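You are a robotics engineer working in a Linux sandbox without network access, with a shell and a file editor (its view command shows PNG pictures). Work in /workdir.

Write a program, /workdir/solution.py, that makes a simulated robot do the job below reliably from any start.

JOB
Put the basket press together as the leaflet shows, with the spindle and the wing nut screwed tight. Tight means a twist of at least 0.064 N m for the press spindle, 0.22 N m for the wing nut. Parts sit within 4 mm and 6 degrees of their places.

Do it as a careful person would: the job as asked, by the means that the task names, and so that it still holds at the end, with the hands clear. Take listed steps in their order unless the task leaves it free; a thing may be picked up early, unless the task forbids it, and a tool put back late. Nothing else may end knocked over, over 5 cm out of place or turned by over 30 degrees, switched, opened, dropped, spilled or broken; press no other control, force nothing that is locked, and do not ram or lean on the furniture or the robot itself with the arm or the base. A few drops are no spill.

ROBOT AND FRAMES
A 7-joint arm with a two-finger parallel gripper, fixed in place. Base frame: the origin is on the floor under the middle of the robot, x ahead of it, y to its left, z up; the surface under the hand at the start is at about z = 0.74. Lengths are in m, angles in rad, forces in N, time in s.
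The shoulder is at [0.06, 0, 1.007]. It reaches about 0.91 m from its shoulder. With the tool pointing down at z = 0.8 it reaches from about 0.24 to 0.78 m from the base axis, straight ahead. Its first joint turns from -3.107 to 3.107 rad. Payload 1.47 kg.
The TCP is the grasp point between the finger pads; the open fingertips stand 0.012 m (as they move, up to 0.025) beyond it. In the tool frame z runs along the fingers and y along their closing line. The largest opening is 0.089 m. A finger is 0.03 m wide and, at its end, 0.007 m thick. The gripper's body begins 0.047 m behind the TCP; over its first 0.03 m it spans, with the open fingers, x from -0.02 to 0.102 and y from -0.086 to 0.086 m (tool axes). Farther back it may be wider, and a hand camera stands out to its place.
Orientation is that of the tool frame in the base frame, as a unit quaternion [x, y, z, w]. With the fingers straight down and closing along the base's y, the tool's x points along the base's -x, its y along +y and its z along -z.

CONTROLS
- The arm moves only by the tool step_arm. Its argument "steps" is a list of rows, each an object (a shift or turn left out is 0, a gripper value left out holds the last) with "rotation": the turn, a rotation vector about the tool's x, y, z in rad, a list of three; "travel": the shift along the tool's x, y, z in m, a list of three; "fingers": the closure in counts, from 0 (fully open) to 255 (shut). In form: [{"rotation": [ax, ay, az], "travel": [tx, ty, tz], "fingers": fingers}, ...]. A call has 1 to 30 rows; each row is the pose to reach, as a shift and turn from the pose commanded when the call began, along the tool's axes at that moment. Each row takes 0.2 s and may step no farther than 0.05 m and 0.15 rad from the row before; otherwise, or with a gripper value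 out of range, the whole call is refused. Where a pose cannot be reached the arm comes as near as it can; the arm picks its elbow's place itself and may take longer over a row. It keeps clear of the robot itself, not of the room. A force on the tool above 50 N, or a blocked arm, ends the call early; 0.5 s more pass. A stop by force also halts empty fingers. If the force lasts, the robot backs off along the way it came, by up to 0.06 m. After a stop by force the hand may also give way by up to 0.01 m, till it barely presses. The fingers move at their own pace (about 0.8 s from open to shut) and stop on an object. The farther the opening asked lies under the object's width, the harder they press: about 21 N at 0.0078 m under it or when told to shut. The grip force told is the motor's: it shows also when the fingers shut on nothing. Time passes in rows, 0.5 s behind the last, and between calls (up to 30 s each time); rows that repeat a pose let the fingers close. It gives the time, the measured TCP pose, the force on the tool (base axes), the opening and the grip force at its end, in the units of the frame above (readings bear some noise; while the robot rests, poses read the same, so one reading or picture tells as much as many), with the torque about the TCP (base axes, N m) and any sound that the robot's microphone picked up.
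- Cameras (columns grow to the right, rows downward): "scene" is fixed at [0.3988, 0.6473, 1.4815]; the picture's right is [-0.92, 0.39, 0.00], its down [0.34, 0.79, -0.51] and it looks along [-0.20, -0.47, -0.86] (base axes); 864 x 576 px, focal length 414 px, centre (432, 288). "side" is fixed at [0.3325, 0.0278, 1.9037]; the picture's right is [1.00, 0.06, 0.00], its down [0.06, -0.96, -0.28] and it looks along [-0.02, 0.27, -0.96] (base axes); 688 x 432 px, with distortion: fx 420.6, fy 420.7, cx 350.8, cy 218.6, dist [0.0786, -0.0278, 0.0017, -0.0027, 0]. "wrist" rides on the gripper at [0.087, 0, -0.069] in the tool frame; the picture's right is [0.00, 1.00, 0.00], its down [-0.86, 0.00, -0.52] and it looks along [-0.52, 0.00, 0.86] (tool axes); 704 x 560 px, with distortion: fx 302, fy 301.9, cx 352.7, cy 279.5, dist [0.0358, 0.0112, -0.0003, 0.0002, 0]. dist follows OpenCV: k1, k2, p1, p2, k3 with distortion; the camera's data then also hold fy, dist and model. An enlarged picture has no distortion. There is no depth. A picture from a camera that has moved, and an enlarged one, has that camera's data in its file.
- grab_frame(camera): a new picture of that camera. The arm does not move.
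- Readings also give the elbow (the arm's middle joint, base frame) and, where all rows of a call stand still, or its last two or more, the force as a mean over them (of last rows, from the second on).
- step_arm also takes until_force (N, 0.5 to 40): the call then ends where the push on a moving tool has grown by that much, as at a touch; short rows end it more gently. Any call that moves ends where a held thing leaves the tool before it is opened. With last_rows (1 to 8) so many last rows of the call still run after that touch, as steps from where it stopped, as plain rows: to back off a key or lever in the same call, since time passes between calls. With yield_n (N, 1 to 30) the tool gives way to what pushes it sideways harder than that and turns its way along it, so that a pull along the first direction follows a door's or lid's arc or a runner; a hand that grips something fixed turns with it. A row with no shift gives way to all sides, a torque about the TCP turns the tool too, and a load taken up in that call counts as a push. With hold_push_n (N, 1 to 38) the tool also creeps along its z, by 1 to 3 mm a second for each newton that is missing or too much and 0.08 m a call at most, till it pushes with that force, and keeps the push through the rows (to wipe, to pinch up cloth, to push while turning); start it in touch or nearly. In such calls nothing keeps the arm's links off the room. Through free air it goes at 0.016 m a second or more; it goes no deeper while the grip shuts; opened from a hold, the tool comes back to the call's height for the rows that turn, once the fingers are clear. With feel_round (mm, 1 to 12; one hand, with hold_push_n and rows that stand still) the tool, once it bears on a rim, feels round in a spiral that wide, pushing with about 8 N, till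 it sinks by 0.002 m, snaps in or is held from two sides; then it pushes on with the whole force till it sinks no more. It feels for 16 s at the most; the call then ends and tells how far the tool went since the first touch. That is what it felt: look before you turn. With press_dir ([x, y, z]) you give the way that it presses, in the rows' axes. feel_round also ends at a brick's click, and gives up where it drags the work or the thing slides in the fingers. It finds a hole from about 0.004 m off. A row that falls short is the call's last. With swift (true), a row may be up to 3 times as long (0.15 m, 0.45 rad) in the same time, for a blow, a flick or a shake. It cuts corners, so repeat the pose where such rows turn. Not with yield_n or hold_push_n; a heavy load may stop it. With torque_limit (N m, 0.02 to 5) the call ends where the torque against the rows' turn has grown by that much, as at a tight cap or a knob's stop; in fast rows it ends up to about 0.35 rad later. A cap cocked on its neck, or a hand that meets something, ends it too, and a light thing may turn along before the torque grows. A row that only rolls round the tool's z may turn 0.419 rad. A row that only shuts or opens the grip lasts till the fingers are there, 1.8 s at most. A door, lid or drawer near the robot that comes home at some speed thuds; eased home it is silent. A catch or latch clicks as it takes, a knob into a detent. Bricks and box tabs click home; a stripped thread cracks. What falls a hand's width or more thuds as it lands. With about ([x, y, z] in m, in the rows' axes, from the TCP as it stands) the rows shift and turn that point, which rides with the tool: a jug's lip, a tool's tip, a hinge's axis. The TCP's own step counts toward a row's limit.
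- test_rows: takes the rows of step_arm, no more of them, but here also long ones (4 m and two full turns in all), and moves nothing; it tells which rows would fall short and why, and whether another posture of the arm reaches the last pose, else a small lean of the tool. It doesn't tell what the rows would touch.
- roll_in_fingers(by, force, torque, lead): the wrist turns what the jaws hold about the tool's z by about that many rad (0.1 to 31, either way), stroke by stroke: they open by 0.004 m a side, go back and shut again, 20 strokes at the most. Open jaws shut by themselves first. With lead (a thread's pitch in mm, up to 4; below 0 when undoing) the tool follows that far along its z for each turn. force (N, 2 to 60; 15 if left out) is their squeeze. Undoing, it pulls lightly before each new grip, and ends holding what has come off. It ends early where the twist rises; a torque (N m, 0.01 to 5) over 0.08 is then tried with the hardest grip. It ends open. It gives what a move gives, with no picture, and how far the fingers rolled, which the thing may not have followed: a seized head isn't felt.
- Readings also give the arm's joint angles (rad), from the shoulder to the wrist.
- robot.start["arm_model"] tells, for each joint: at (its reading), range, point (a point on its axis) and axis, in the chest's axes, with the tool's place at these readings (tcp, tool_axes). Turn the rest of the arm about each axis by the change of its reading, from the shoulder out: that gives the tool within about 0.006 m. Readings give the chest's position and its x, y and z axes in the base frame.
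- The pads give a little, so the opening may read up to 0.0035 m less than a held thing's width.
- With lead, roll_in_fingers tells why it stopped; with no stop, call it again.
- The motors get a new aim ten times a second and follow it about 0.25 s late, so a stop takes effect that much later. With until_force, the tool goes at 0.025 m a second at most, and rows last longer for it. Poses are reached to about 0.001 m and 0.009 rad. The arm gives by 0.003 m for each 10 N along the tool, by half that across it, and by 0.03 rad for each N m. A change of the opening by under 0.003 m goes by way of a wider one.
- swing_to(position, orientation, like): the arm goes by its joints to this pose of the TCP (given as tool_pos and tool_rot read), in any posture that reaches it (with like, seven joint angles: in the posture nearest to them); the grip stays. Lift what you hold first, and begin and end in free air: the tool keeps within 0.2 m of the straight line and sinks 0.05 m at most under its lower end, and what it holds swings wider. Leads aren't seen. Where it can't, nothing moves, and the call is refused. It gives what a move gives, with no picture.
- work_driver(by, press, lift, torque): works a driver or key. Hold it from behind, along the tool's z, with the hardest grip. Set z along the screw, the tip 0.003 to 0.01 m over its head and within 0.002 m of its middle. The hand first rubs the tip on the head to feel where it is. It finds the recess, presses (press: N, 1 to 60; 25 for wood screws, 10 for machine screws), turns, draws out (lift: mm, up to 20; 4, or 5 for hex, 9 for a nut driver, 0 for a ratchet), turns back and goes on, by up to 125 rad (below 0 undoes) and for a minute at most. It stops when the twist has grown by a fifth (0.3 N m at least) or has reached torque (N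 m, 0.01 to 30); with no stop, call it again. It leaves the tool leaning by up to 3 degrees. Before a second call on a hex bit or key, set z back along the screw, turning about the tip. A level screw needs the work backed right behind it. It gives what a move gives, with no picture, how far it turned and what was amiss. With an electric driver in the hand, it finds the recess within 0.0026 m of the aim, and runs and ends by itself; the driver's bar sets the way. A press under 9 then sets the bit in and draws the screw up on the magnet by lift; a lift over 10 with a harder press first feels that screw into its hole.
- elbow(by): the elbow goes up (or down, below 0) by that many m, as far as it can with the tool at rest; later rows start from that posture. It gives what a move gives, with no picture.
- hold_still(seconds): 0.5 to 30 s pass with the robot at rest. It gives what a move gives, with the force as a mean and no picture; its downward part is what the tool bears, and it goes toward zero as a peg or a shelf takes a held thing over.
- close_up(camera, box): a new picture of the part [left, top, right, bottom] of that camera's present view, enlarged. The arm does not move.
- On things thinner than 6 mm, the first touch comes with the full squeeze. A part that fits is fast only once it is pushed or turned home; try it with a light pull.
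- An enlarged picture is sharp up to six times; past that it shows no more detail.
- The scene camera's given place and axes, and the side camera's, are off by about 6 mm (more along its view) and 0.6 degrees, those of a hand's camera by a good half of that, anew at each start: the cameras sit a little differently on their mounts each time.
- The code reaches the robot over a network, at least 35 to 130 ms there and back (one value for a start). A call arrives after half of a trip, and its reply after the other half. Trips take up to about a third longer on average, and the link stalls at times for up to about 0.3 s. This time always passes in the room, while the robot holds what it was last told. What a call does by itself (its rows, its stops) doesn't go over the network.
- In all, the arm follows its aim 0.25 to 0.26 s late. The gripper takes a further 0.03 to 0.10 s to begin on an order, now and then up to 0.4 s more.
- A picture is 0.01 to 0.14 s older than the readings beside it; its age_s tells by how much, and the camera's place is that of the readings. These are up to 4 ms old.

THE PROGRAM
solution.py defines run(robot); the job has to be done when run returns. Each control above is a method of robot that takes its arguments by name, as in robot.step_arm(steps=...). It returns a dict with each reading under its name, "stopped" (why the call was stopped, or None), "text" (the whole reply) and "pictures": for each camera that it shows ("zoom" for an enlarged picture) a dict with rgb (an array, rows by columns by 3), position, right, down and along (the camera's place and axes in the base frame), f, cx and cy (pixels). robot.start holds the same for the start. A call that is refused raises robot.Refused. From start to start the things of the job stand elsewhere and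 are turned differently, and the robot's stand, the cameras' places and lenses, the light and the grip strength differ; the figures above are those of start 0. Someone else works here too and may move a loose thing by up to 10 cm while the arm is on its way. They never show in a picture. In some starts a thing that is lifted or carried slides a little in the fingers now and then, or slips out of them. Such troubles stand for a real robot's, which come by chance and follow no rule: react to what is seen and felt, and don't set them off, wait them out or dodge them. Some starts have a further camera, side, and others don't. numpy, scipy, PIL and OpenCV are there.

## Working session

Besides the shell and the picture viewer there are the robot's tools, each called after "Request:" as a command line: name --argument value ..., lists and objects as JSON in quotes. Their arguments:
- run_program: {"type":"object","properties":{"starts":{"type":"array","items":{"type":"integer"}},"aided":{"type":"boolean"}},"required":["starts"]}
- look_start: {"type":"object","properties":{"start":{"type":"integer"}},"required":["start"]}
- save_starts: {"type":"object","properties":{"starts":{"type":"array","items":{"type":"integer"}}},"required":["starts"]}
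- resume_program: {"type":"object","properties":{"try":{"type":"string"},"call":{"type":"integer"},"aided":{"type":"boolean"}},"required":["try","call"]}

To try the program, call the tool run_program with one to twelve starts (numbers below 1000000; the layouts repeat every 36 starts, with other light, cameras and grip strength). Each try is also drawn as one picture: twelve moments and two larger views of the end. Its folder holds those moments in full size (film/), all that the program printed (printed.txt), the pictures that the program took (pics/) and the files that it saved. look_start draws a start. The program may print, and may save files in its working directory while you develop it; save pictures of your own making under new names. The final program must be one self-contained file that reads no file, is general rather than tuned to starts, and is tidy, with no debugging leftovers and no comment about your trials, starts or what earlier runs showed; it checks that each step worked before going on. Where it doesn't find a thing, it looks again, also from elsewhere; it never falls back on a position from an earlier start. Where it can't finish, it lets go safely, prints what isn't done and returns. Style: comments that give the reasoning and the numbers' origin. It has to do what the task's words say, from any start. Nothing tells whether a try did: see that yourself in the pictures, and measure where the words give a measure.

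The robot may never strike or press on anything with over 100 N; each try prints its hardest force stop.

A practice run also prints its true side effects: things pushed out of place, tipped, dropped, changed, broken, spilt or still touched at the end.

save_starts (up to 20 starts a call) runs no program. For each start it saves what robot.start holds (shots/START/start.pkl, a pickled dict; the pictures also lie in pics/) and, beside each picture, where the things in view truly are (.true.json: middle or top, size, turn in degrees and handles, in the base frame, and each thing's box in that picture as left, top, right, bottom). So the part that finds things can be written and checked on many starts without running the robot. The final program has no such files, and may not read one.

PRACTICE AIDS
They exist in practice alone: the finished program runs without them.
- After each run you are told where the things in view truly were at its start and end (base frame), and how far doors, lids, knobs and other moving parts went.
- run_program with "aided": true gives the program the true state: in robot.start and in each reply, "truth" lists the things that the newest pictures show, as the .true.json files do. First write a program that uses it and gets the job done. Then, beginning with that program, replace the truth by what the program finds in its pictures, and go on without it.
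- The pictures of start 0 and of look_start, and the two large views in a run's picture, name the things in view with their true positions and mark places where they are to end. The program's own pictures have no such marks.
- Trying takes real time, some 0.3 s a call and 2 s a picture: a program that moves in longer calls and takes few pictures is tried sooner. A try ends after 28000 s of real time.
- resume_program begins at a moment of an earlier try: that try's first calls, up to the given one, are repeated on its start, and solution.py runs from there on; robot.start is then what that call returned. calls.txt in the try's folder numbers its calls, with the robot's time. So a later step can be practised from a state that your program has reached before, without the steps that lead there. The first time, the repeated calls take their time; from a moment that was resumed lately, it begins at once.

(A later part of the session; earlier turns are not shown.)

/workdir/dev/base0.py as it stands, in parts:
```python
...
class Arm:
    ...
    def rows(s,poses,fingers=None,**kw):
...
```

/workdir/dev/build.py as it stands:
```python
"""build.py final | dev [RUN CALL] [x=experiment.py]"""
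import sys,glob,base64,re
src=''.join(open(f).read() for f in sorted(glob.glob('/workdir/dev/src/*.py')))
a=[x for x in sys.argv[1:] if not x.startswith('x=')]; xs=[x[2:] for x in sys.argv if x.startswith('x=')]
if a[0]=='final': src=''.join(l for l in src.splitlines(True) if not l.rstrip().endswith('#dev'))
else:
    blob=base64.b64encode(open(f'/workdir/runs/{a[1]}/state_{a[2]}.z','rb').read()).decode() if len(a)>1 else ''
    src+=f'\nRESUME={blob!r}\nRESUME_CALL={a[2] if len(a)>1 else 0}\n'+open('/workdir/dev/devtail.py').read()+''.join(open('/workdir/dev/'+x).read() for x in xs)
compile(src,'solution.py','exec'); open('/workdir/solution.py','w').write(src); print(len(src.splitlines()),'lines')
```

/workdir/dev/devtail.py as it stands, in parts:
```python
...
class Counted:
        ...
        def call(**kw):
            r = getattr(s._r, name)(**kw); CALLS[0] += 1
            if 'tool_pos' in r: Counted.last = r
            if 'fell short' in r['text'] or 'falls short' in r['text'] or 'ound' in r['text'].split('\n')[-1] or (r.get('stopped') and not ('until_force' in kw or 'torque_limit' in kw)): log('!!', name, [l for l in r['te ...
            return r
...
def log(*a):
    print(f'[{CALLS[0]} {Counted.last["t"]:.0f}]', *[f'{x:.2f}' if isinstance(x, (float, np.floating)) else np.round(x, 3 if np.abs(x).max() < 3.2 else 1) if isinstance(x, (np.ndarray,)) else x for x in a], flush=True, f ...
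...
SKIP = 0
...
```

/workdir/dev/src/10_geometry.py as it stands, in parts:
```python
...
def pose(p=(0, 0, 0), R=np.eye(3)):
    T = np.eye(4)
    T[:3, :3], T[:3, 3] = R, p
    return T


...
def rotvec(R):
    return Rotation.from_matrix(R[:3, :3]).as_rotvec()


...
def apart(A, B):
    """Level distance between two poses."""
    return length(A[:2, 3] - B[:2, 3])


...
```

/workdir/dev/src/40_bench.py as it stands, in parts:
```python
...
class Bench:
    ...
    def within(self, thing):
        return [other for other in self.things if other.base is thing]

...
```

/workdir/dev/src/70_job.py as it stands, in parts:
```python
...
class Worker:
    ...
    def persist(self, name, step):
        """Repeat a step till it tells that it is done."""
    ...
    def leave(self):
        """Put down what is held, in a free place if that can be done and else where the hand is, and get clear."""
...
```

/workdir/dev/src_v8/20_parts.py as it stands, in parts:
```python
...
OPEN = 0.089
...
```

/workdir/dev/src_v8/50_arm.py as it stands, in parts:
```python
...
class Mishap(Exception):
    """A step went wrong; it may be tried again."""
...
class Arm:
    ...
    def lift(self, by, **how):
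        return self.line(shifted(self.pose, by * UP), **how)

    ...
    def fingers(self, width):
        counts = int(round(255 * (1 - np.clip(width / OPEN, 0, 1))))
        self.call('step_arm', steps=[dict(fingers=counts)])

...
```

```bash
cd /workdir/dev/src; cat 70_job.py
```

```text
# ---------------------------------------------------------------------------
# Handling a part
# ---------------------------------------------------------------------------

SAG = 0.015        # room under a carried part, should it slide in the fingers


class GiveUp(Exception):
    """The job can't be finished."""


def expect(stopped):
    if stopped:
        raise Mishap(stopped.split(';')[0])


def believed(shape, T, support, expected):
    """Whether a fit is to be believed. Of a thing that is just where it was expected, less need show."""
    return support > shape.sure or support > 0.7 * shape.sure and close(T, expected, 0.002, 0.02)


class Worker:
    """The arm at the bench: it finds, takes, carries and sets down."""

    def __init__(self, robot):
        self.arm, self.bench = Arm(robot), Bench()
        self.held = self.grip = None
        self.goal = None               # for which the held part was taken
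        self.tries = 0                 # at setting it down

    # ----- getting about -----

    def travel(self, T):
        """Through free air to T."""
        arm, hand = self.arm, HAND + finger_solids(round(self.arm.width, 3))
        arm.untangle(empty=not self.held)
        if self.held:
            hand += self.held.shape.solids.at(self.held.seat) + self.held.shape.solids.at(
                inverse(arm.pose) @ shifted(self.held.pose, -SAG * UP))
        corners = [arm.pose, T]
        if self.bench.room is not None:
            kit = self.bench.solids(*filter(None, [self.held]))
            corners = way_to(self.bench, kit, hand, arm.pivot, arm.pose, T, laden=bool(self.held))
        log('way', *[round(T[2, 3], 2) for T in corners[::3]]) if self.held else None  #dev
        expect(arm.follow([eased(one, arm.pivot) for one in swung(corners, 0.004)], 0.03 if self.held else 0.045))

    def view_from(self, point, roll, tilt, distance, around=0.13):
        """A picture with this point in its middle."""
        bench, T = self.bench, hand_pose(point, polar(point)[1] + roll, tilt)
        for farther in np.arange(0, 0.2, 0.02):
            T = shifted(T, point - apply(T @ MOUNT, (distance + farther) * UP))
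            if bench.room is None or min(clearances(bench, bench.solids(), HAND + finger_solids(OPEN), T)) > 0.02:
                break
        self.travel(T)
        return self.arm.look(apply(pose(point), around * DRUM * [1, 1, 0.23]))

    def overview(self, distance, heading, z=1.24):
        """A picture straight down from high above everything."""
        self.travel(hand_pose(cartesian(distance, heading, z - 0.1), heading, 0.52))
        return self.arm.look()

    def look_at(self, *things):
        """A picture from where the hand is, enlarged round these things."""
        return self.arm.look(np.vstack([thing.shape.solids.at(thing.pose).skin for thing in things if thing]))

    # ----- keeping track -----

    def track(self, thing, view):
        """Bring the pose of a thing on the table up to date. Tells whether the view shows it."""
        T, support = self.bench.fit(thing, thing.pose, [view], 0.005)
        log('track', thing.name, support, 1000 * (T - thing.pose)[:2, 3], wrap(yaw_of(T) - yaw_of(thing.pose)))  #dev
        seen = believed(thing.shape, T, support, thing.pose)
        if seen:
            thing.put(T)
        return seen

    def look_closely(self, thing, point):
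        """Look for a part that lies anyhow, from three sides of this point on the table."""
        self.arm.fingers(OPEN)
        point = np.r_[point[:2], TABLE + 0.05]
        return self.bench.spot(thing, [self.view_from(point, roll, 0.2, 0.3, 0.15) for roll in (2.0, 0.0, -2.0)], point)

    def search_for(self, thing):
        """Look for a thing that isn't where it was: from above that place, then from farther round.

        A part that doesn't lie flat on the table has fallen: look closely, there and at what has its colour.
        """
        bench, (distance, heading), views = self.bench, polar(thing.pose[:3, 3]), []
        if not self.held:
            self.arm.fingers(OPEN)             # shut, they cover the middle of the picture
        for nearer, aside in [(0, 0), (0.1, 0.3), (0.1, -0.3), (0.25, 0.7), (0.25, -0.7)]:
            views.append(self.overview(np.clip(distance - nearer, 0.35, 0.66), heading + aside))
            # In one view, a stave that stands looks much like one that lies.
            if len(views) > (thing in bench.staves) and bench.spot(thing, views[-2:]):
                return True
        return thing.shape in GRIPS and any(self.look_closely(thing, point) for point in bench.patches(thing, views)[:4])

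    def find(self, thing, closely=False):
        """Find a thing anew. With closely, the question is rather how it lies than where."""
        if not (self.look_closely(thing, thing.middle) if closely else self.search_for(thing)):
            if not closely:
                raise GiveUp(f'the {thing.name} is nowhere to be seen')
        elif thing.shape is FALLEN_SPINDLE:    # the wing nut finds its thread only from the tapered end
            ends = apply(thing.pose, np.outer([0.5, -0.5], [SPINDLE_LENGTH, 0, 0]))
            thing.put(by_taper(thing.pose, [self.view_from(end, 0.0, 0.5, 0.18, 0.02) for end in ends]))
        log('found', thing.name, thing.pose[:3, 3], yaw_of(thing.pose), round(thing.shape.height, 3), 'lean', np.degrees(lean_of(thing.pose)))  #dev

    def in_hand(self, view):
        """Bring the seat of the held part up to date. Tells whether the view shows it."""
        thing = self.held
        if thing.shape is SPINDLE and abs(thing.seat[2, 2]) < 0.85:
            # Held aslant, its upper end is out of sight and a slide looks like a swing; so its way down is only felt.
            return not self.dropped()
        T, support = self.bench.fit_held(thing, view, self.top_of(thing) - self.tips())
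        d = inverse(view.tool) @ T @ inverse(thing.seat)  #dev
        log('in hand', thing.name, support, 1000 * d[:3, 3], np.degrees(rotvec(d)), 1000 * self.arm.width)  #dev
        seen = believed(thing.shape, T, support, view.tool @ thing.seat)
        if seen:
            thing.put(inverse(view.tool) @ T, self.arm)
            self.arm.pivot = thing.seat[:3, 3]
        return seen

    def measure(self, thing, views, turns=0.0):
        """Where these views show a part that was set down, and its support."""
        self.track(thing.base, views[-1])
        T, support = self.bench.fit_seated(thing, views, turns)
        log('measure', thing.name, support, 1000 * (T - thing.pose)[:3, 3], np.degrees(rotvec(T @ inverse(thing.pose))))  #dev
        return T, support

    def seated(self, thing):
        """Whether a part sits where it was put, by less than the task allows. If not, find out where it is."""
        views, best, most = [], None, 0
        for roll in (None, 1.0, -1.0):
            views.append(self.view_from(thing.middle, roll, 0.1, 0.26) if roll else self.look_at(thing, thing.base))
            T, support = self.measure(thing, views[-2:])
            if support > most:
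                best, most = T, support
            # Two views judge the height better than one, but mustn't overrule it with a much poorer fit.
            if support > max(SURE, most - 0.08) and close(T, thing.pose, 0.0035, 0.08):
                return True
            log('NOT SEATED')  #dev
        if most > SURE:
            thing.put(inverse(thing.base.pose) @ best, thing.base, thing.depth)
        elif believed(thing.shape, T, support, thing.pose):
            return True
        else:
            self.find(thing)
        return False

    # ----- taking -----

    def passing(self, thing, grip):
        """From how far above this grip the fingers pass the part's top."""
        tips = finger_solids(round(grip.opening, 3)).lowest(thing.pose @ grip.skew @ grip.seat)
        return thing.shape.solids.at(thing.pose).skin[:, 2].max() + 0.006 - tips

    def take(self, thing, grip):
        """Go to a part, see that it is still there, and grip it."""
        arm, whole, planned = self.arm, thing.base or thing, thing.pose
        T = planned @ grip.skew @ grip.seat
        arm.fingers(grip.opening)
        self.travel(shifted(T, max(0.07, self.passing(thing, grip) + 0.03) * UP))
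        if not self.track(whole, arm.look()):
            self.find(whole)
        elif close(planned, thing.pose, 0.008, 0.3):
            return self.grasp(thing, grip)
        raise Mishap(f'the {whole.name} has moved')

    def grasp(self, thing, grip):
        arm, T = self.arm, thing.pose @ grip.skew @ grip.seat
        expect(arm.line(shifted(T, self.passing(thing, grip) * UP), T, until_force=6))
        arm.settle(T)
        arm.fingers(grip.width - 0.012)        # 8 mm under the width gives the full squeeze
        log('gripped', 1000 * arm.width, 1000 * (arm.pose - T)[:3, 3], arm.reply['wrist_force'], arm.reply['grip_force'])  #dev
        if not -0.0035 < arm.width - grip.width < 0.002:
            arm.fingers(grip.opening)
            raise Mishap(f'the fingers missed the {thing.name}')

    def drag(self, thing, goal):
        """The fingertips hold on a part a little better than the table does, so under a firm push it goes with them."""
        arm = self.arm
        arm.press(12)
        arm.line(shifted(arm.pose, (goal.seat - thing.pose)[:3, 3]), pace=0.004, **arm.pushing(12))
        log('dragged', arm.reply['stopped'], arm.reply['wrist_force'], arm.pose[:3, 3])  #dev
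        thing.put(goal.seat)
        self.withdraw(thing)
        self.find(thing)

    def pick(self, thing, grip, goal):
        arm, depth = self.arm, thing.depth
        log('take', thing.name, thing.pose[:3, 3], 'pick', to_joint_like(thing.pose @ grip.skew @ grip.seat), 'place', to_joint_like(pose_of(goal) @ grip.seat), goal.base and goal.base.name)  #dev
        thing.tried.append(thing.pose @ grip.skew @ grip.seat)
        self.take(thing, grip)
        thing.tried.clear()
        if not grip.width:
            return self.drag(thing, goal)
        seat = inverse(arm.pose) @ thing.pose @ grip.skew
        seat[1, 3] = inverse(grip.seat)[1, 3]          # the jaws have centred it
        if goal.base:                                  # a fallen part that is to be stood up counts as standing from now on
            rest, thing.shape = thing.shape.rest, thing.shape.standing
            seat, grip, goal = seat @ rest, grip._replace(seat=inverse(rest) @ grip.seat), goal._replace(seat=goal.seat @ rest)
        thing.put(seat, arm)
        self.held, self.grip, self.goal, self.tries, arm.pivot = thing, grip, goal, 0, seat[:3, 3]
        expect(arm.lift(depth + 0.012, pace=0.008))

    def pick_for(self, thing, goals):
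        """Pick a part up for one of these goals; or, if other parts stand in the hand's way, one of those."""
        bench = self.bench
        if len(thing.tried) > 1:
            self.find(thing, closely=True)
        loose = sorted((other for other in bench.things if other.base is None and other.shape in GRIPS
                        and other is not thing), key=lambda other: apart(other.pose, thing.pose))
        for anyhow, count in itertools.product((False, True), range(len(loose[:3]) + 1)):
            plan = Plan(bench, thing, *loose[:count])
            leg = plan.last_resort() if anyhow else plan.first_leg(goals)
            if leg and count:
                other = loose[count - 1]
                leg = Plan(bench, other).first_leg(free_spots(bench, other, keep_off=thing))
            if leg:
                return self.pick(other if count else thing, *leg)
        raise GiveUp(f"the {thing.name} stands where the hand can't take it")

    # ----- setting down -----

    def top_of(self, base):
        return max(thing.shape.solids.at(thing.pose).skin[:, 2].max() for thing in [base, *self.bench.within(base)])

    def tips(self):
        """The height of the fingers' lowest corner."""
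        return finger_solids(round(self.arm.width, 3)).lowest(self.arm.pose)

    def hold_at(self, goal, rise):
        """The tool's pose that has the held part so far above its goal."""
        return shifted(pose_of(goal), rise * UP) @ inverse(self.held.seat)

    def goal_for(self, goals):
        """The best of these goals for the part as it sits in the fingers, or else a place to change the grip."""
        plan, grips = Plan(self.bench, self.held), [self.grip._replace(seat=inverse(self.held.seat), skew=np.eye(4))]
        goals = goals if self.goal.base is self.bench.pan else [self.goal]
        for places in itertools.chain([goals], plan.resorts(self.goal.base is not None)):
            leg = plan.best(None, grips, places)
            if leg:
                return leg[1]
        raise GiveUp(f"the {self.held.name} sits in the fingers so that it can't be set down")

    def aim(self, goals):
        """Bring the held part over one of these goals, and see both in one picture."""
        for _ in range(5):
            goal = self.goal_for(goals)
            base, planned = goal.base, self.hold_at(goal, 0)
            top = TABLE + 0.02 if base is None else self.top_of(base)
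            self.travel(self.hold_at(goal, top + 0.02 + SAG - pose_of(goal)[2, 3]))
            view = self.look_at(self.held, base)
            if not self.in_hand(view) and (base or self.dropped()):
                raise Mishap(f"the {self.held.name} doesn't sit in the fingers as it was taken")
            if base and not self.track(base, view):
                self.find(base)
            elif close(planned, self.hold_at(goal, 0), 0.006, 0.05):
                return goal
        raise Mishap(f"the {self.held.name} and its place don't keep still")

    def above(self, goal):
        """How far the held part is above the height at which it may be let go."""
        return self.held.pose[2, 3] - pose_of(goal)[2, 3] - goal.short

    def steer(self):
        """The nut's round hub swings freely between the pads, so on the spindle it leans to where the hand is off.

        Take that back and go on down. Tells whether it was needed.
        """
        arm, nut = self.arm, self.held
        if not self.in_hand(self.look_at(nut)):
            raise Mishap(f"the {nut.name} doesn't sit in the fingers as it was taken")
        if lean_of(nut.pose) < 0.06:
            return False
        lever = self.tips() + PINCH - nut.pose[2, 3]
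        log('steer', np.degrees(lean_of(nut.pose)), 1000 * lever)  #dev
        T = shifted(arm.pose, 0.002 * UP - lever * nut.pose[:3, 2] * [1, 1, 0])
        arm.settle(T)
        arm.line(shifted(T, -0.015 * UP), pace=0.004, until_force=5)
        return True

    def lower(self, goal, feel):
        """Set the held part into its seat; with feel, it is moved about on the rim till it sinks in."""
        arm = self.arm
        mouth = self.hold_at(goal, goal.depth + 0.004)
        expect(arm.line(mouth, until_force=6))
        arm.settle(mouth)
        mark('mouth', self, goal)  #dev
        # On till it bears, even if it has slid less in the fingers than it seemed to.
        slid = max(0, (self.hold_at(goal, 0) - pose_of(goal) @ self.grip.seat)[2, 3])
        stopped = arm.line(self.hold_at(goal, goal.short - 0.002 if goal.short else -0.004 - slid), pace=0.004, until_force=5)
        log('lowered', bool(stopped), 1000 * self.above(goal), 1000 * (self.held.pose - pose_of(goal))[:2, 3], arm.reply['wrist_force'])  #dev
        for _ in range(8):
            if self.dropped():
                raise Mishap(f'the {self.held.name} has left the fingers')
            if self.held.shape is NUT and self.steer():
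                continue
            left = self.above(goal)
            if left < 0.003 or goal.short and left < 0.02:
                return
            # It binds, as the hand is stiff and a little off. Let the hand give way sideways, or open the way by feel.
            arm.press(8, **(dict(feel_round=4) if feel else dict(yield_n=2)))
            log('pushed', arm.reply['stopped'], 1000 * self.above(goal), 1000 * (self.held.pose - pose_of(goal))[:2, 3], arm.reply['wrist_force'])  #dev
            if left - self.above(goal) < 0.002:
                break
        # It may be down all the same, having slid in the fingers; and if it is well guided, it will go on by itself.
        self.in_hand(arm.look())
        if self.above(goal) > max(0.006, goal.depth - 0.045) or lean_of(self.held.pose) > 0.15:
            raise Mishap(f"the {self.held.name} doesn't go down")

    def let_go(self, goal):
        self.arm.fingers(self.grip.width + LET_GO)
        self.held.put(goal.seat, goal.base, goal.depth)
        self.held, self.arm.pivot = None, np.zeros(3)

    def withdraw(self, thing, by=0.03):
        """Up, till the fingertips are so far above this thing."""
        expect(self.arm.lift(max(0.005, self.top_of(thing) + by - self.tips()), pace=0.012))

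    def set_down(self, goals):
        """Put the held part in one of these goals, or else aside. Tells whether it is now in the press."""
        thing = self.held
        self.tries += 1
        goal = self.aim(goals if self.tries <= 3 else [])
        if goal.base:
            self.lower(goal, feel=self.tries == 3)
        else:
            self.arm.line(self.hold_at(goal, -0.008), pace=0.004, until_force=5)
        left = max(0, self.above(goal))
        self.let_go(goal)
        self.withdraw(thing, 0.03 + left)
        seated = goal.base and self.seated(thing)
        if not goal.base:
            self.find(thing)
        self.arm.raise_elbow()
        return seated and goal.base is self.bench.pan

    def fit(self, thing, goals):
        """Bring a part to one of these goals, or at least a stage nearer. Tells whether it is there."""
        if any(thing.base is goal.base and np.allclose(thing.seat, goal.seat) for goal in goals):
            return self.seated(thing)          # it was let go or lost right above its place
        if not self.held:
            self.pick_for(thing, goals)
        return self.held and self.set_down(goals if self.held is thing else [])

    # ----- mishaps -----

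    def dropped(self):
        """Whether the jaws have shut as far as they were told to, so that nothing is between them."""
        return self.held and self.arm.width < max(0, self.grip.width - 0.012) + 0.0015

    def recover(self):
        """After a mishap, get the hand clear and find out how things stand."""
        arm, goal, lost = self.arm, self.goal, self.dropped() and self.held
        mark('mishap', self)  #dev
        self.arm.robot.grab_frame(camera='scene')  #dev
        arm.look()  #dev
        if lost:
            if goal.base is self.bench.pan and apart(lost.pose, pose_of(goal)) < 0.015:
                lost.put(goal.seat, goal.base, goal.depth)
            else:
                lost.put(upright((*lost.pose[:2, 3], TABLE), yaw_of(lost.pose)))
            self.held, arm.pivot = None, np.zeros(3)
        elif not self.held and arm.reply['grip_force'] > 3:
            arm.fingers(arm.width + LET_GO)
        arm.lift(0.03, pace=0.008)
        arm.raise_elbow()
        if lost and not lost.base:
            self.find(lost)

    def persist(self, name, step):
        """Repeat a step till it tells that it is done."""
        shaken = False
        for _ in range(14):
            try:
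                if shaken:
                    self.recover()
                    shaken = False
                mark('step ' + name, self) if self.bench.room is not None else None  #dev
                if step():
                    return
            except Mishap as mishap:
                print(f'{name}: {mishap}')
                log('MISHAP', name, mishap, 1000 * self.arm.width, self.arm.pose[:3, 3], self.arm.reply['wrist_force'])  #dev
                shaken = True
        raise GiveUp(f'too many mishaps with {name}')

    def leave(self):
        """Put down what is held, in a free place if that can be done and else where the hand is, and get clear."""
        arm = self.arm
        for _ in range(2):
            with contextlib.suppress(GiveUp, Mishap):
                if self.held and not self.dropped():
                    self.set_down([])
        with contextlib.suppress(Mishap):
            if self.held and not self.dropped():
                arm.lift(TABLE - arm.pose[2, 3], until_force=4)
            arm.fingers(arm.width + 2 * LET_GO)
            arm.lift(0.1, pace=0.012)
```

```bash
cd /workdir/dev/src; cat 80_press.py; cat ../devtail.py; cat ../stats.py
```

```text
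# ---------------------------------------------------------------------------
# The leaflet's steps. Each tells whether it is done, and is called again till it is.
# ---------------------------------------------------------------------------

HUB_TOP = FLOOR + DISC.height + FOLLOWER.height
SPINDLE_TOP = SPINDLE_HOME + SPINDLE_LENGTH
NUT_HOME = HUB_TOP + 2 * BLOCK.height + WASHER.height
# The room that the press will take up.
PRESS = (tube(0.069, 0, FLOOR + STAVE_TOP) + HOOP.solids.at(upright((FLOOR + STAVE_SHOULDER) * UP, PI / 2))
         + tube(BLOCK.radius, 0, NUT_HOME) + tube(BORE, 0, SPINDLE_TOP))
# Some 40 to 50 % more than the task asks for, since a twist is read with a noise of 0.02 N m.
SPINDLE_TWIST, NUT_TWIST = 0.1, 0.31


class Job(Worker):
    def __init__(self, robot):
        super().__init__(robot)
        self.fitted = []               # the parts of the steps that are done

    def survey(self):
        arm, bench = self.arm, self.bench
        # The wrist may begin turned far round: unwind it high above the table.
        expect(arm.lift(max(0.01, 1.15 - arm.pose[2, 3])))
        expect(arm.unwind())
        arm.raise_elbow()

        views, first = [], polar(arm.pose[:3, 3])[1]
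        for heading in (first, 0.4, -0.4, 1.2, -1.2):
            views.append(self.overview(0.42, heading, 1.27))
            bench.tint = np.median(views[-1].image[:300, :, 1:], (0, 1))
            if bench.spot(bench.pan, views[-1:]):
                break
        else:
            raise GiveUp('the pan is nowhere to be seen')
        centre, heading = bench.pan.pose[:3, 3] + FLOOR * UP, polar(bench.pan.pose[:3, 3])[1]
        views += [self.overview(0.5, heading + 0.7), self.overview(0.56, heading), self.overview(0.58, heading - 0.55)]
        views += [self.view_from(centre, roll, 0.0, 0.46) for roll in (-1.6, 1.6)]
        self.calibrate(views)

        for distance, aside in [(0.4, -0.9), (0.4, 1.0), (0.68, 0.45), (0.68, -0.35), (0.3, 0.0), (None, None)]:
            missing = [thing for thing in bench.things if thing.base is None and not thing.known
                       and not bench.spot(thing, views)]
            if not missing:
                break
            if distance is None:
                raise GiveUp('not found: ' + ', '.join(thing.name for thing in missing))
            views.append(self.overview(distance, heading + aside))
        bench.map_room(views)
        # Now that it is known where the hand may go, views from as near as the work will be.
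        self.calibrate(views + [self.view_from(centre, roll, 0.3, 0.31) for roll in (2.2, 0.0)])
        return True

    def calibrate(self, views):
        self.bench.take_tint(views)
        error = self.bench.calibrate(views)
        if error is None:
            raise Mishap("the pictures of the pan don't agree")
        self.arm.error = error

    def draw_pan_near(self):
        """The parts go in from straight above, which the arm can do up to 0.635 m from its first axis.

        A pan that stands farther off is drawn in by its ring of sockets, with the fingers as a hook.
        """
        arm, bench, pan = self.arm, self.bench, self.bench.pan
        distance, heading = polar(pan.pose[:3, 3])
        if distance < 0.635:
            return True
        others = bench.solids(pan)
        aside = max((0, 0.2, -0.2, 0.4, -0.4), key=lambda aside: others.gap(
            PAN.solids.at(shifted(pan.pose, (0.625 - distance) / np.cos(aside) * level(heading + aside))), 0.015))
        opening, play = 0.03, 0.034            # fingers so far open meet the ring so far from its middle
        back = -level(heading + aside)
        inside = hand_pose(apply(pan.pose, (FLOOR + 0.005 + fingertip(opening)) * UP), heading + aside)
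        arm.fingers(opening)
        self.travel(shifted(inside, 0.1 * UP))
        if self.track(pan, arm.look()):
            expect(arm.line(inside, until_force=6))
            stopped = arm.line(shifted(inside, (play + (distance - 0.622) / np.cos(aside)) * back), pace=0.004, until_force=30)
            log('dragged', stopped, arm.reply['wrist_force'])  #dev
            pan.put(shifted(pan.pose, max(0, (arm.pose - inside)[:3, 3] @ back - play) * back))
            arm.line(shifted(arm.pose, -0.012 * back))
            self.withdraw(pan)
        self.find(pan)
        return False

    def clear_behind(self):
        """The arm can't reach over the finished press for a far part, so such parts are fetched while the pan is empty."""
        bench = self.bench
        if self.held:
            return self.set_down([])
        for thing in [bench.hoop, bench.follower, *bench.blocks, bench.washer, bench.nut]:
            later = Plan(bench, thing, *(part for part in bench.things if part.shape in GRIPS))
            later.kit += PRESS.at(bench.pan.pose)
            if not later.can_take(Goal(None, thing.pose)):
                with contextlib.suppress(GiveUp):      # if it can't be moved, it may yet be got when its turn comes
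                    self.pick_for(thing, [spot for spot in free_spots(bench, thing) if later.can_take(spot)])
                    return False
        return True

    def stack(self, thing, z, top, short=0.0):
        """Put a round part on the press's axis, with its underside at z; from top on down it is guided."""
        return self.fit(thing, [Goal(self.bench.pan, upright(z * UP, yaw), top - z, short) for yaw in ALL_ROUND])

    def next_of(self, things):
        """Of these like parts, the one to go on with: that in the hand, one that may be in the way, else the nearest.

        A stave that lies flat on the table waits till the rack has room for the hand to stand it up.
        """
        def rank(thing):
            astray = thing.base is not self.bench.rack and (thing.pose[2, 3] > TABLE + 0.01 or lean_of(thing.pose) > 0.1)
            return thing is not self.held, not astray, thing.shape in FALLEN, polar(thing.pose[:3, 3])[0]

        return min((thing for thing in things if thing not in self.fitted), key=rank)

    def fit_disc(self):
        return self.stack(self.bench.disc, FLOOR, SOCKET_TOP)

    def fit_stave(self):
        """From the far side round to the near one, so that only the last has to go in between two."""
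        bench, stave = self.bench, self.next_of(self.bench.staves)
        sockets = [socket_pose(k) for k in range(12)
                   if all(apart(socket_pose(k), other.seat) > 0.01 for other in self.fitted)]
        socket = max(sockets, key=lambda seat: polar(apply(bench.pan.pose, seat[:3, 3]))[0])
        return self.fit(stave, [Goal(bench.pan, socket @ spin(yaw), SOCKET_TOP - FLOOR) for yaw in (0, PI)])

    def fit_hoop(self):
        """It rests on the staves' shoulders, with its ears square to the spout."""
        seats = [upright((FLOOR + STAVE_SHOULDER) * UP, yaw) for yaw in (PI / 2, -PI / 2)]
        return self.fit(self.bench.hoop, [Goal(self.bench.pan, seat, STAVE_TOP - STAVE_SHOULDER) for seat in seats])

    def fit_follower(self):
        return self.stack(self.bench.follower, FLOOR + DISC.height, FLOOR + STAVE_TOP)

    def fit_spindle(self):
        return self.stack(self.bench.spindle, SPINDLE_LOOSE, HUB_TOP)

    def screw_spindle(self):
        arm, pan, spindle = self.arm, self.bench.pan, self.bench.spindle
        here = Goal(pan, spindle.seat)
        leg = Plan(self.bench, spindle).best(here, grips_at((0, 0), ALL_ROUND, 0.016, 0.14, [0.0]), [here])
        if not leg:
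            raise GiveUp("the hand can't get at the spindle from straight above")
        self.take(spindle, leg[0])
        start = arm.pose[2, 3]
        arm.call('roll_in_fingers', by=31, force=15, torque=SPINDLE_TWIST, lead=1000 * PITCH)
        tight = 'torque asked' in arm.reply['text']
        log('rolled', 1000 * (arm.pose[2, 3] - start), arm.reply['text'].split('chest axes')[-1][50:].replace('\n', ' '), arm.reply['stopped'])  #dev
        sunk = max(SPINDLE_HOME, spindle.seat[2, 3] + arm.pose[2, 3] - start)
        spindle.put(pose((SPINDLE_HOME if tight else sunk) * UP), pan)
        self.withdraw(spindle)
        expect(arm.unwind())
        return self.seated(spindle) and tight

    def fit_lower_block(self):
        """The spindle's top would meet the palm, so this block slides down its last 16 mm by itself."""
        return self.stack(self.next_of(self.bench.blocks), HUB_TOP, SPINDLE_TOP, 0.016)

    def fit_upper_block(self):
        return self.stack(self.next_of(self.bench.blocks), HUB_TOP + BLOCK.height, SPINDLE_TOP)

    def fit_washer(self):
        return self.stack(self.bench.washer, HUB_TOP + 2 * BLOCK.height, SPINDLE_TOP)

    def fit_nut(self):
        return self.stack(self.bench.nut, NUT_LOOSE, SPINDLE_TOP)

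    def screw_nut(self):
        """By half turns, from a quarter turn to one side of the arm to as much to the other."""
        arm, pan, nut = self.arm, self.bench.pan, self.bench.nut
        grips = grips_at((0, 0), [0, PI], 0.030, 0.005, [0.0], play=0.01)
        snug = tight = False
        for _ in range(30):
            grip = min(grips, key=lambda grip: abs(wrap(roll_of(nut.pose @ grip.seat) - 0.9)))
            T = shifted(nut.pose @ grip.seat, (self.passing(nut, grip) + 0.004) * UP)
            if apart(T, arm.pose) > 0.005 or lean_of(arm.pose) < PI - 0.05:
                arm.fingers(grip.opening)
                self.travel(T)
            expect(arm.roll(roll_of(arm.pose) - roll_of(T)))
            T, support = self.measure(nut, [self.look_at(nut, pan)], turns=0.7)
            if support > SURE:
                nut.put(upright((T[2, 3] - TABLE) * UP, yaw_of(T) - yaw_of(pan.pose)), pan)
            if tight:
                return nut.seat[2, 3] < NUT_HOME + 0.003
            self.grasp(nut, grip)
            start = roll_of(arm.pose)
            if snug:
                tight = self.tighten(NUT_TWIST)
            else:
                snug = bool(arm.roll(start + PI / 2, PITCH, pace=0.14, torque_limit=0.5 * NUT_TWIST))
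            turned = start - roll_of(arm.pose)
            log('stroke', snug, tight, turned, 1000 * nut.seat[2, 3], arm.reply['wrist_force'], arm.reply['moment'], 1000 * arm.width)  #dev
            nut.put(shifted(nut.seat @ spin(-turned), -PITCH * turned / (2 * PI) * UP), pan)
            arm.fingers(grip.opening)
            self.withdraw(nut, 0.01)
        raise GiveUp("the wing nut doesn't come tight")

    def tighten(self, twist):
        """Turn on in small steps till the hand, at rest, holds this twist. Tells whether it came to that."""
        arm = self.arm
        while roll_of(arm.pose) > -PI / 2:
            expect(arm.roll(0.07, PITCH, pace=0.04))
            log('twist', roll_of(arm.pose), arm.reply['moment'], arm.reply['wrist_force'], 1000 * arm.width)  #dev
            if arm.reply['moment'][2] > twist:
                for _ in range(3): arm.call('hold_still', seconds=0.5); log('held', arm.reply['moment'])  #dev
                return True
        return False

    def inspect(self):
        """With the hand clear, see from two sides that all that shows of the press is still in place."""
        bench = self.bench
        centre = apply(bench.pan.pose, HUB_TOP * UP)
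        self.withdraw(bench.nut)
        self.arm.fingers(OPEN)
        views = [self.view_from(centre, roll, 0.0, 0.3) for roll in (1.2, -1.2)]
        self.track(bench.pan, views[-1])
        for thing in bench.within(bench.pan):
            T, support = refine(thing.shape, thing.pose, views, bench.solids(thing), SEATED_PLAY)
            log('end', thing.name, support, 1000 * (T - thing.pose)[:3, 3], np.degrees(rotvec(T @ inverse(thing.pose))))  #dev
            # The disc is hidden by now, and of the others little shows.
            if thing is not bench.disc and (support < SURE / 2 or not close(T, thing.pose, 0.004, 0.1)):
                raise GiveUp(f'the {thing.name} seems to have left its place')
        return True

    def steps(self):
        return [('finding the parts', self.survey), ('the pan', self.draw_pan_near),
                ('fetching far parts', self.clear_behind), ('the drain disc', self.fit_disc),
                *[(f'stave {k + 1}', self.fit_stave) for k in range(12)], ('the hoop', self.fit_hoop),
                ('the follower', self.fit_follower), ('the spindle', self.fit_spindle),
                ('tightening the spindle', self.screw_spindle), ('the lower block', self.fit_lower_block),
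                ('the upper block', self.fit_upper_block), ('the washer', self.fit_washer),
                ('the wing nut', self.fit_nut), ('tightening the wing nut', self.screw_nut),
                ('the last look', self.inspect)]

    def work(self):
        steps = self.steps()
        try:
            while steps:
                self.done = len(self.steps()) - len(steps)  #dev
                if self.done < SKIP: steps.pop(0); continue  #dev
                self.persist(*steps[0])
                self.fitted = self.bench.within(self.bench.pan)
                steps.pop(0)
            print('The press is put together.')
        except GiveUp as reason:
            self.leave()
            print(f'Stopped: {reason}. Not done: ' + ', '.join(name for name, _ in steps) + '.')


def run(robot):
    robot = Counted(robot)  #dev
    job = Job(robot)  #dev
    if resumed(job): return  #dev
    return job.work()  #dev
    Job(robot).work()


import pickle, base64, zlib, time
np.set_printoptions(precision=3, suppress=True, linewidth=200)
CALLS = [RESUME_CALL]
import sys
LOG = sys.stdout if 'pics' in globals() else open('log.txt', 'w')
class Counted:
    def __init__(s, robot): s._r = robot; s.start = robot.start; s.Refused = robot.Refused; Counted.last = robot.start
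    def __getattr__(s, name):
        def call(**kw):
            r = getattr(s._r, name)(**kw); CALLS[0] += 1
            if 'tool_pos' in r: Counted.last = r
            if 'fell short' in r['text'] or 'falls short' in r['text'] or 'ound' in r['text'].split('\n')[-1] or (r.get('stopped') and not ('until_force' in kw or 'torque_limit' in kw)): log('!!', name, [l for l in r['text'].split('\n') if not l.startswith(('t:', 'tool_', 'wrist_f', 'moment', 'grip', 'joint', 'elbow', 'chest'))])
            return r
        return call
def log(*a):
    print(f'[{CALLS[0]} {Counted.last["t"]:.0f}]', *[f'{x:.2f}' if isinstance(x, (float, np.floating)) else np.round(x, 3 if np.abs(x).max() < 3.2 else 1) if isinstance(x, (np.ndarray,)) else x for x in a], flush=True, file=LOG)
def ref(job, t): return None if t is None else 'arm' if t is job.arm else job.bench.things.index(t)
def deref(job, i): return None if i is None else job.arm if i == 'arm' else job.bench.things[i]
def mark(name, job, goal=None):
    b = job.bench
    st = dict(things=[(t.seat, ref(job, t.base), t.depth) for t in b.things], fallen={i: FALLEN.index(t.shape) for i, t in enumerate(b.things) if t.shape in FALLEN}, fitted=[ref(job, t) for t in job.fitted], tint=b.tint, table=b.table.astype('f2'), room=np.minimum(b.room, .12).astype('f2'), error=job.arm.error, bias=job.arm.bias,
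              pivot=job.arm.pivot, held=ref(job, job.held), grip=job.grip and tuple(job.grip), goal=goal and (ref(job, goal.base), *goal[1:]), meant=job.goal and (ref(job, job.goal.base), *job.goal[1:]), extra={k: getattr(job, k) for k in EXTRA if hasattr(job, k)})
    open(f'state_{CALLS[0]}.z', 'wb').write(zlib.compress(pickle.dumps(st)))
    if name != 'mouth': log('==', name, 'q', np.array(Counted.last['joint angles']).round(1))
EXTRA = ['tries', 'done']
SKIP = 0
def load(job, blob):
    st = pickle.loads(zlib.decompress(blob)); b = job.bench
    for t, (seat, base, *d) in zip(b.things, st['things']): t.put(seat, deref(job, base), *(d or [t.depth if t.base is deref(job, base) else 0]))
    job.fitted = [deref(job, i) for i in st['fitted']] if 'fitted' in st else b.within(b.pan)
    for i, k in st.get("fallen", {}).items(): b.things[i].shape = FALLEN[k]
    b.tint, b.table, b.room = st['tint'], st['table'].astype(float), st['room'].astype(float)
    job.arm.error, job.arm.bias, job.arm.pivot = st['error'], st['bias'], st['pivot']
    job.held = deref(job, st['held']); job.grip = st['grip'] and Grip(*st['grip'])
    if job.grip and np.isscalar(job.grip.skew): job.grip = job.grip._replace(skew=spin(job.grip.skew))
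    m = st.get('meant') or st['goal']; job.goal = Goal(deref(job, m[0]), *m[1:]) if m else Goal(b.pan, np.eye(4))
    for k, v in st['extra'].items(): setattr(job, k, v)
    return st['goal'] and Goal(deref(job, st['goal'][0]), *st['goal'][1:])
def resumed(job):
    goal = load(job, base64.b64decode(RESUME)) if RESUME else None
    global SKIP
    SKIP = getattr(job, 'done', 0)
    if 'experiment' in globals():
        experiment(job, goal); return True
import sys,glob,re,numpy as np,collections
S=collections.defaultdict(list)
for d in sorted(sum((glob.glob(f'/workdir/runs/{r}_start*') for r in sys.argv[1:]),[])):
    last=False
    for l in open(d+'/log.txt'):
        if 'the last look' in l: last=True
        m=re.match(r'\[(\d+) (\d+)\] (in hand|measure|track) (.*?) (-?\d\.\d\d) \[(.*?)\] (?:\[(.*?)\])?',l)
        if m:
            p=np.array(m[6].split(),float); r=np.array((m[7] or '0').split(),float)
            S[('end ' if last else '')+m[3]+' '+m[4]].append((float(m[5]),np.hypot(*p[:2]),p[2] if len(p)>2 else 0,abs(r).max()))
for k,v in sorted(S.items()):
    v=np.array(v); print(f'{k:24}{len(v):4} sup',np.sort(v[:,0])[:4],np.median(v[:,0]).round(2),'xy',np.sort(v[:,1])[-2:].round(1),'z',v[:,2].min().round(1),v[:,2].max().round(1),'rot',v[:,3].max().round(1))
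```

```bash
cd /workdir/dev; cat > x11.py <<'EOF'

def experiment(job, goal):
    rng = np.random.default_rng(int(abs(job.arm.pose[:3, 3]).sum() * 1e5) + SEED)
    b, arm = job.bench, job.arm
    rest = [b.hoop, b.follower, b.spindle, *b.blocks, b.washer, b.nut]
    if rng.random() < PSTAVES: victims = [b.staves[k] for k in rng.choice(12, 4, replace=False)] + [b.disc] * (rng.random() < PDISC)
    else: victims = [rest[k] for k in rng.choice(7, 4, replace=False)]
    step, travel, armed = arm.step, job.travel, [False]
    def travel2(T):
        armed[0] = job.held in victims and job.goal.base is b.pan
        try: return travel(T)
        finally: armed[0] = False
    def step2(rows, **how):
        if not armed[0]: return step(rows, **how)
        armed[0] = False; thing = job.held; victims.remove(thing)
        k = rng.integers(min(4, len(rows) - 1), len(rows)); rows = rows[:k + 5]
        steps = [dict(travel=row[:3, 3].tolist(), rotation=rotvec(row).tolist()) for row in rows]
        steps[k]['fingers'] = int(255 * (1 - (job.grip.width + 0.006) / OPEN))
        at = arm.pose @ rows[k] @ thing.seat
        arm.call('step_arm', steps=steps)
        arm.lift(0.02); arm.fingers(job.grip.width - 0.012)
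        log('DROP', thing.name, k, at[:3, 3], 'from pan', apart(at, b.pan.pose))
        print('DROP', thing.name)
        raise Mishap('dropped on purpose')
    arm.step, job.travel = step2, travel2
    steps = job.steps()[:-2]
    for n, (name, fn) in enumerate(steps):
        job.done = n
        if n < SKIP: continue
        if n > 2 and not victims: break
        try:
            job.persist(name, fn); job.fitted = b.within(b.pan)
        except GiveUp as why:
            log('LOST', name, why); print('LOST', name, why)
            job.leave()
            return
    print('ALL RECOVERED')
SEED, PSTAVES, PDISC = 0, 0.5, 0.5
EOF
cp -r src src_v9; cd /workdir; python3 dev/build.py dev x=x11.py
```

```text
2292 lines
```

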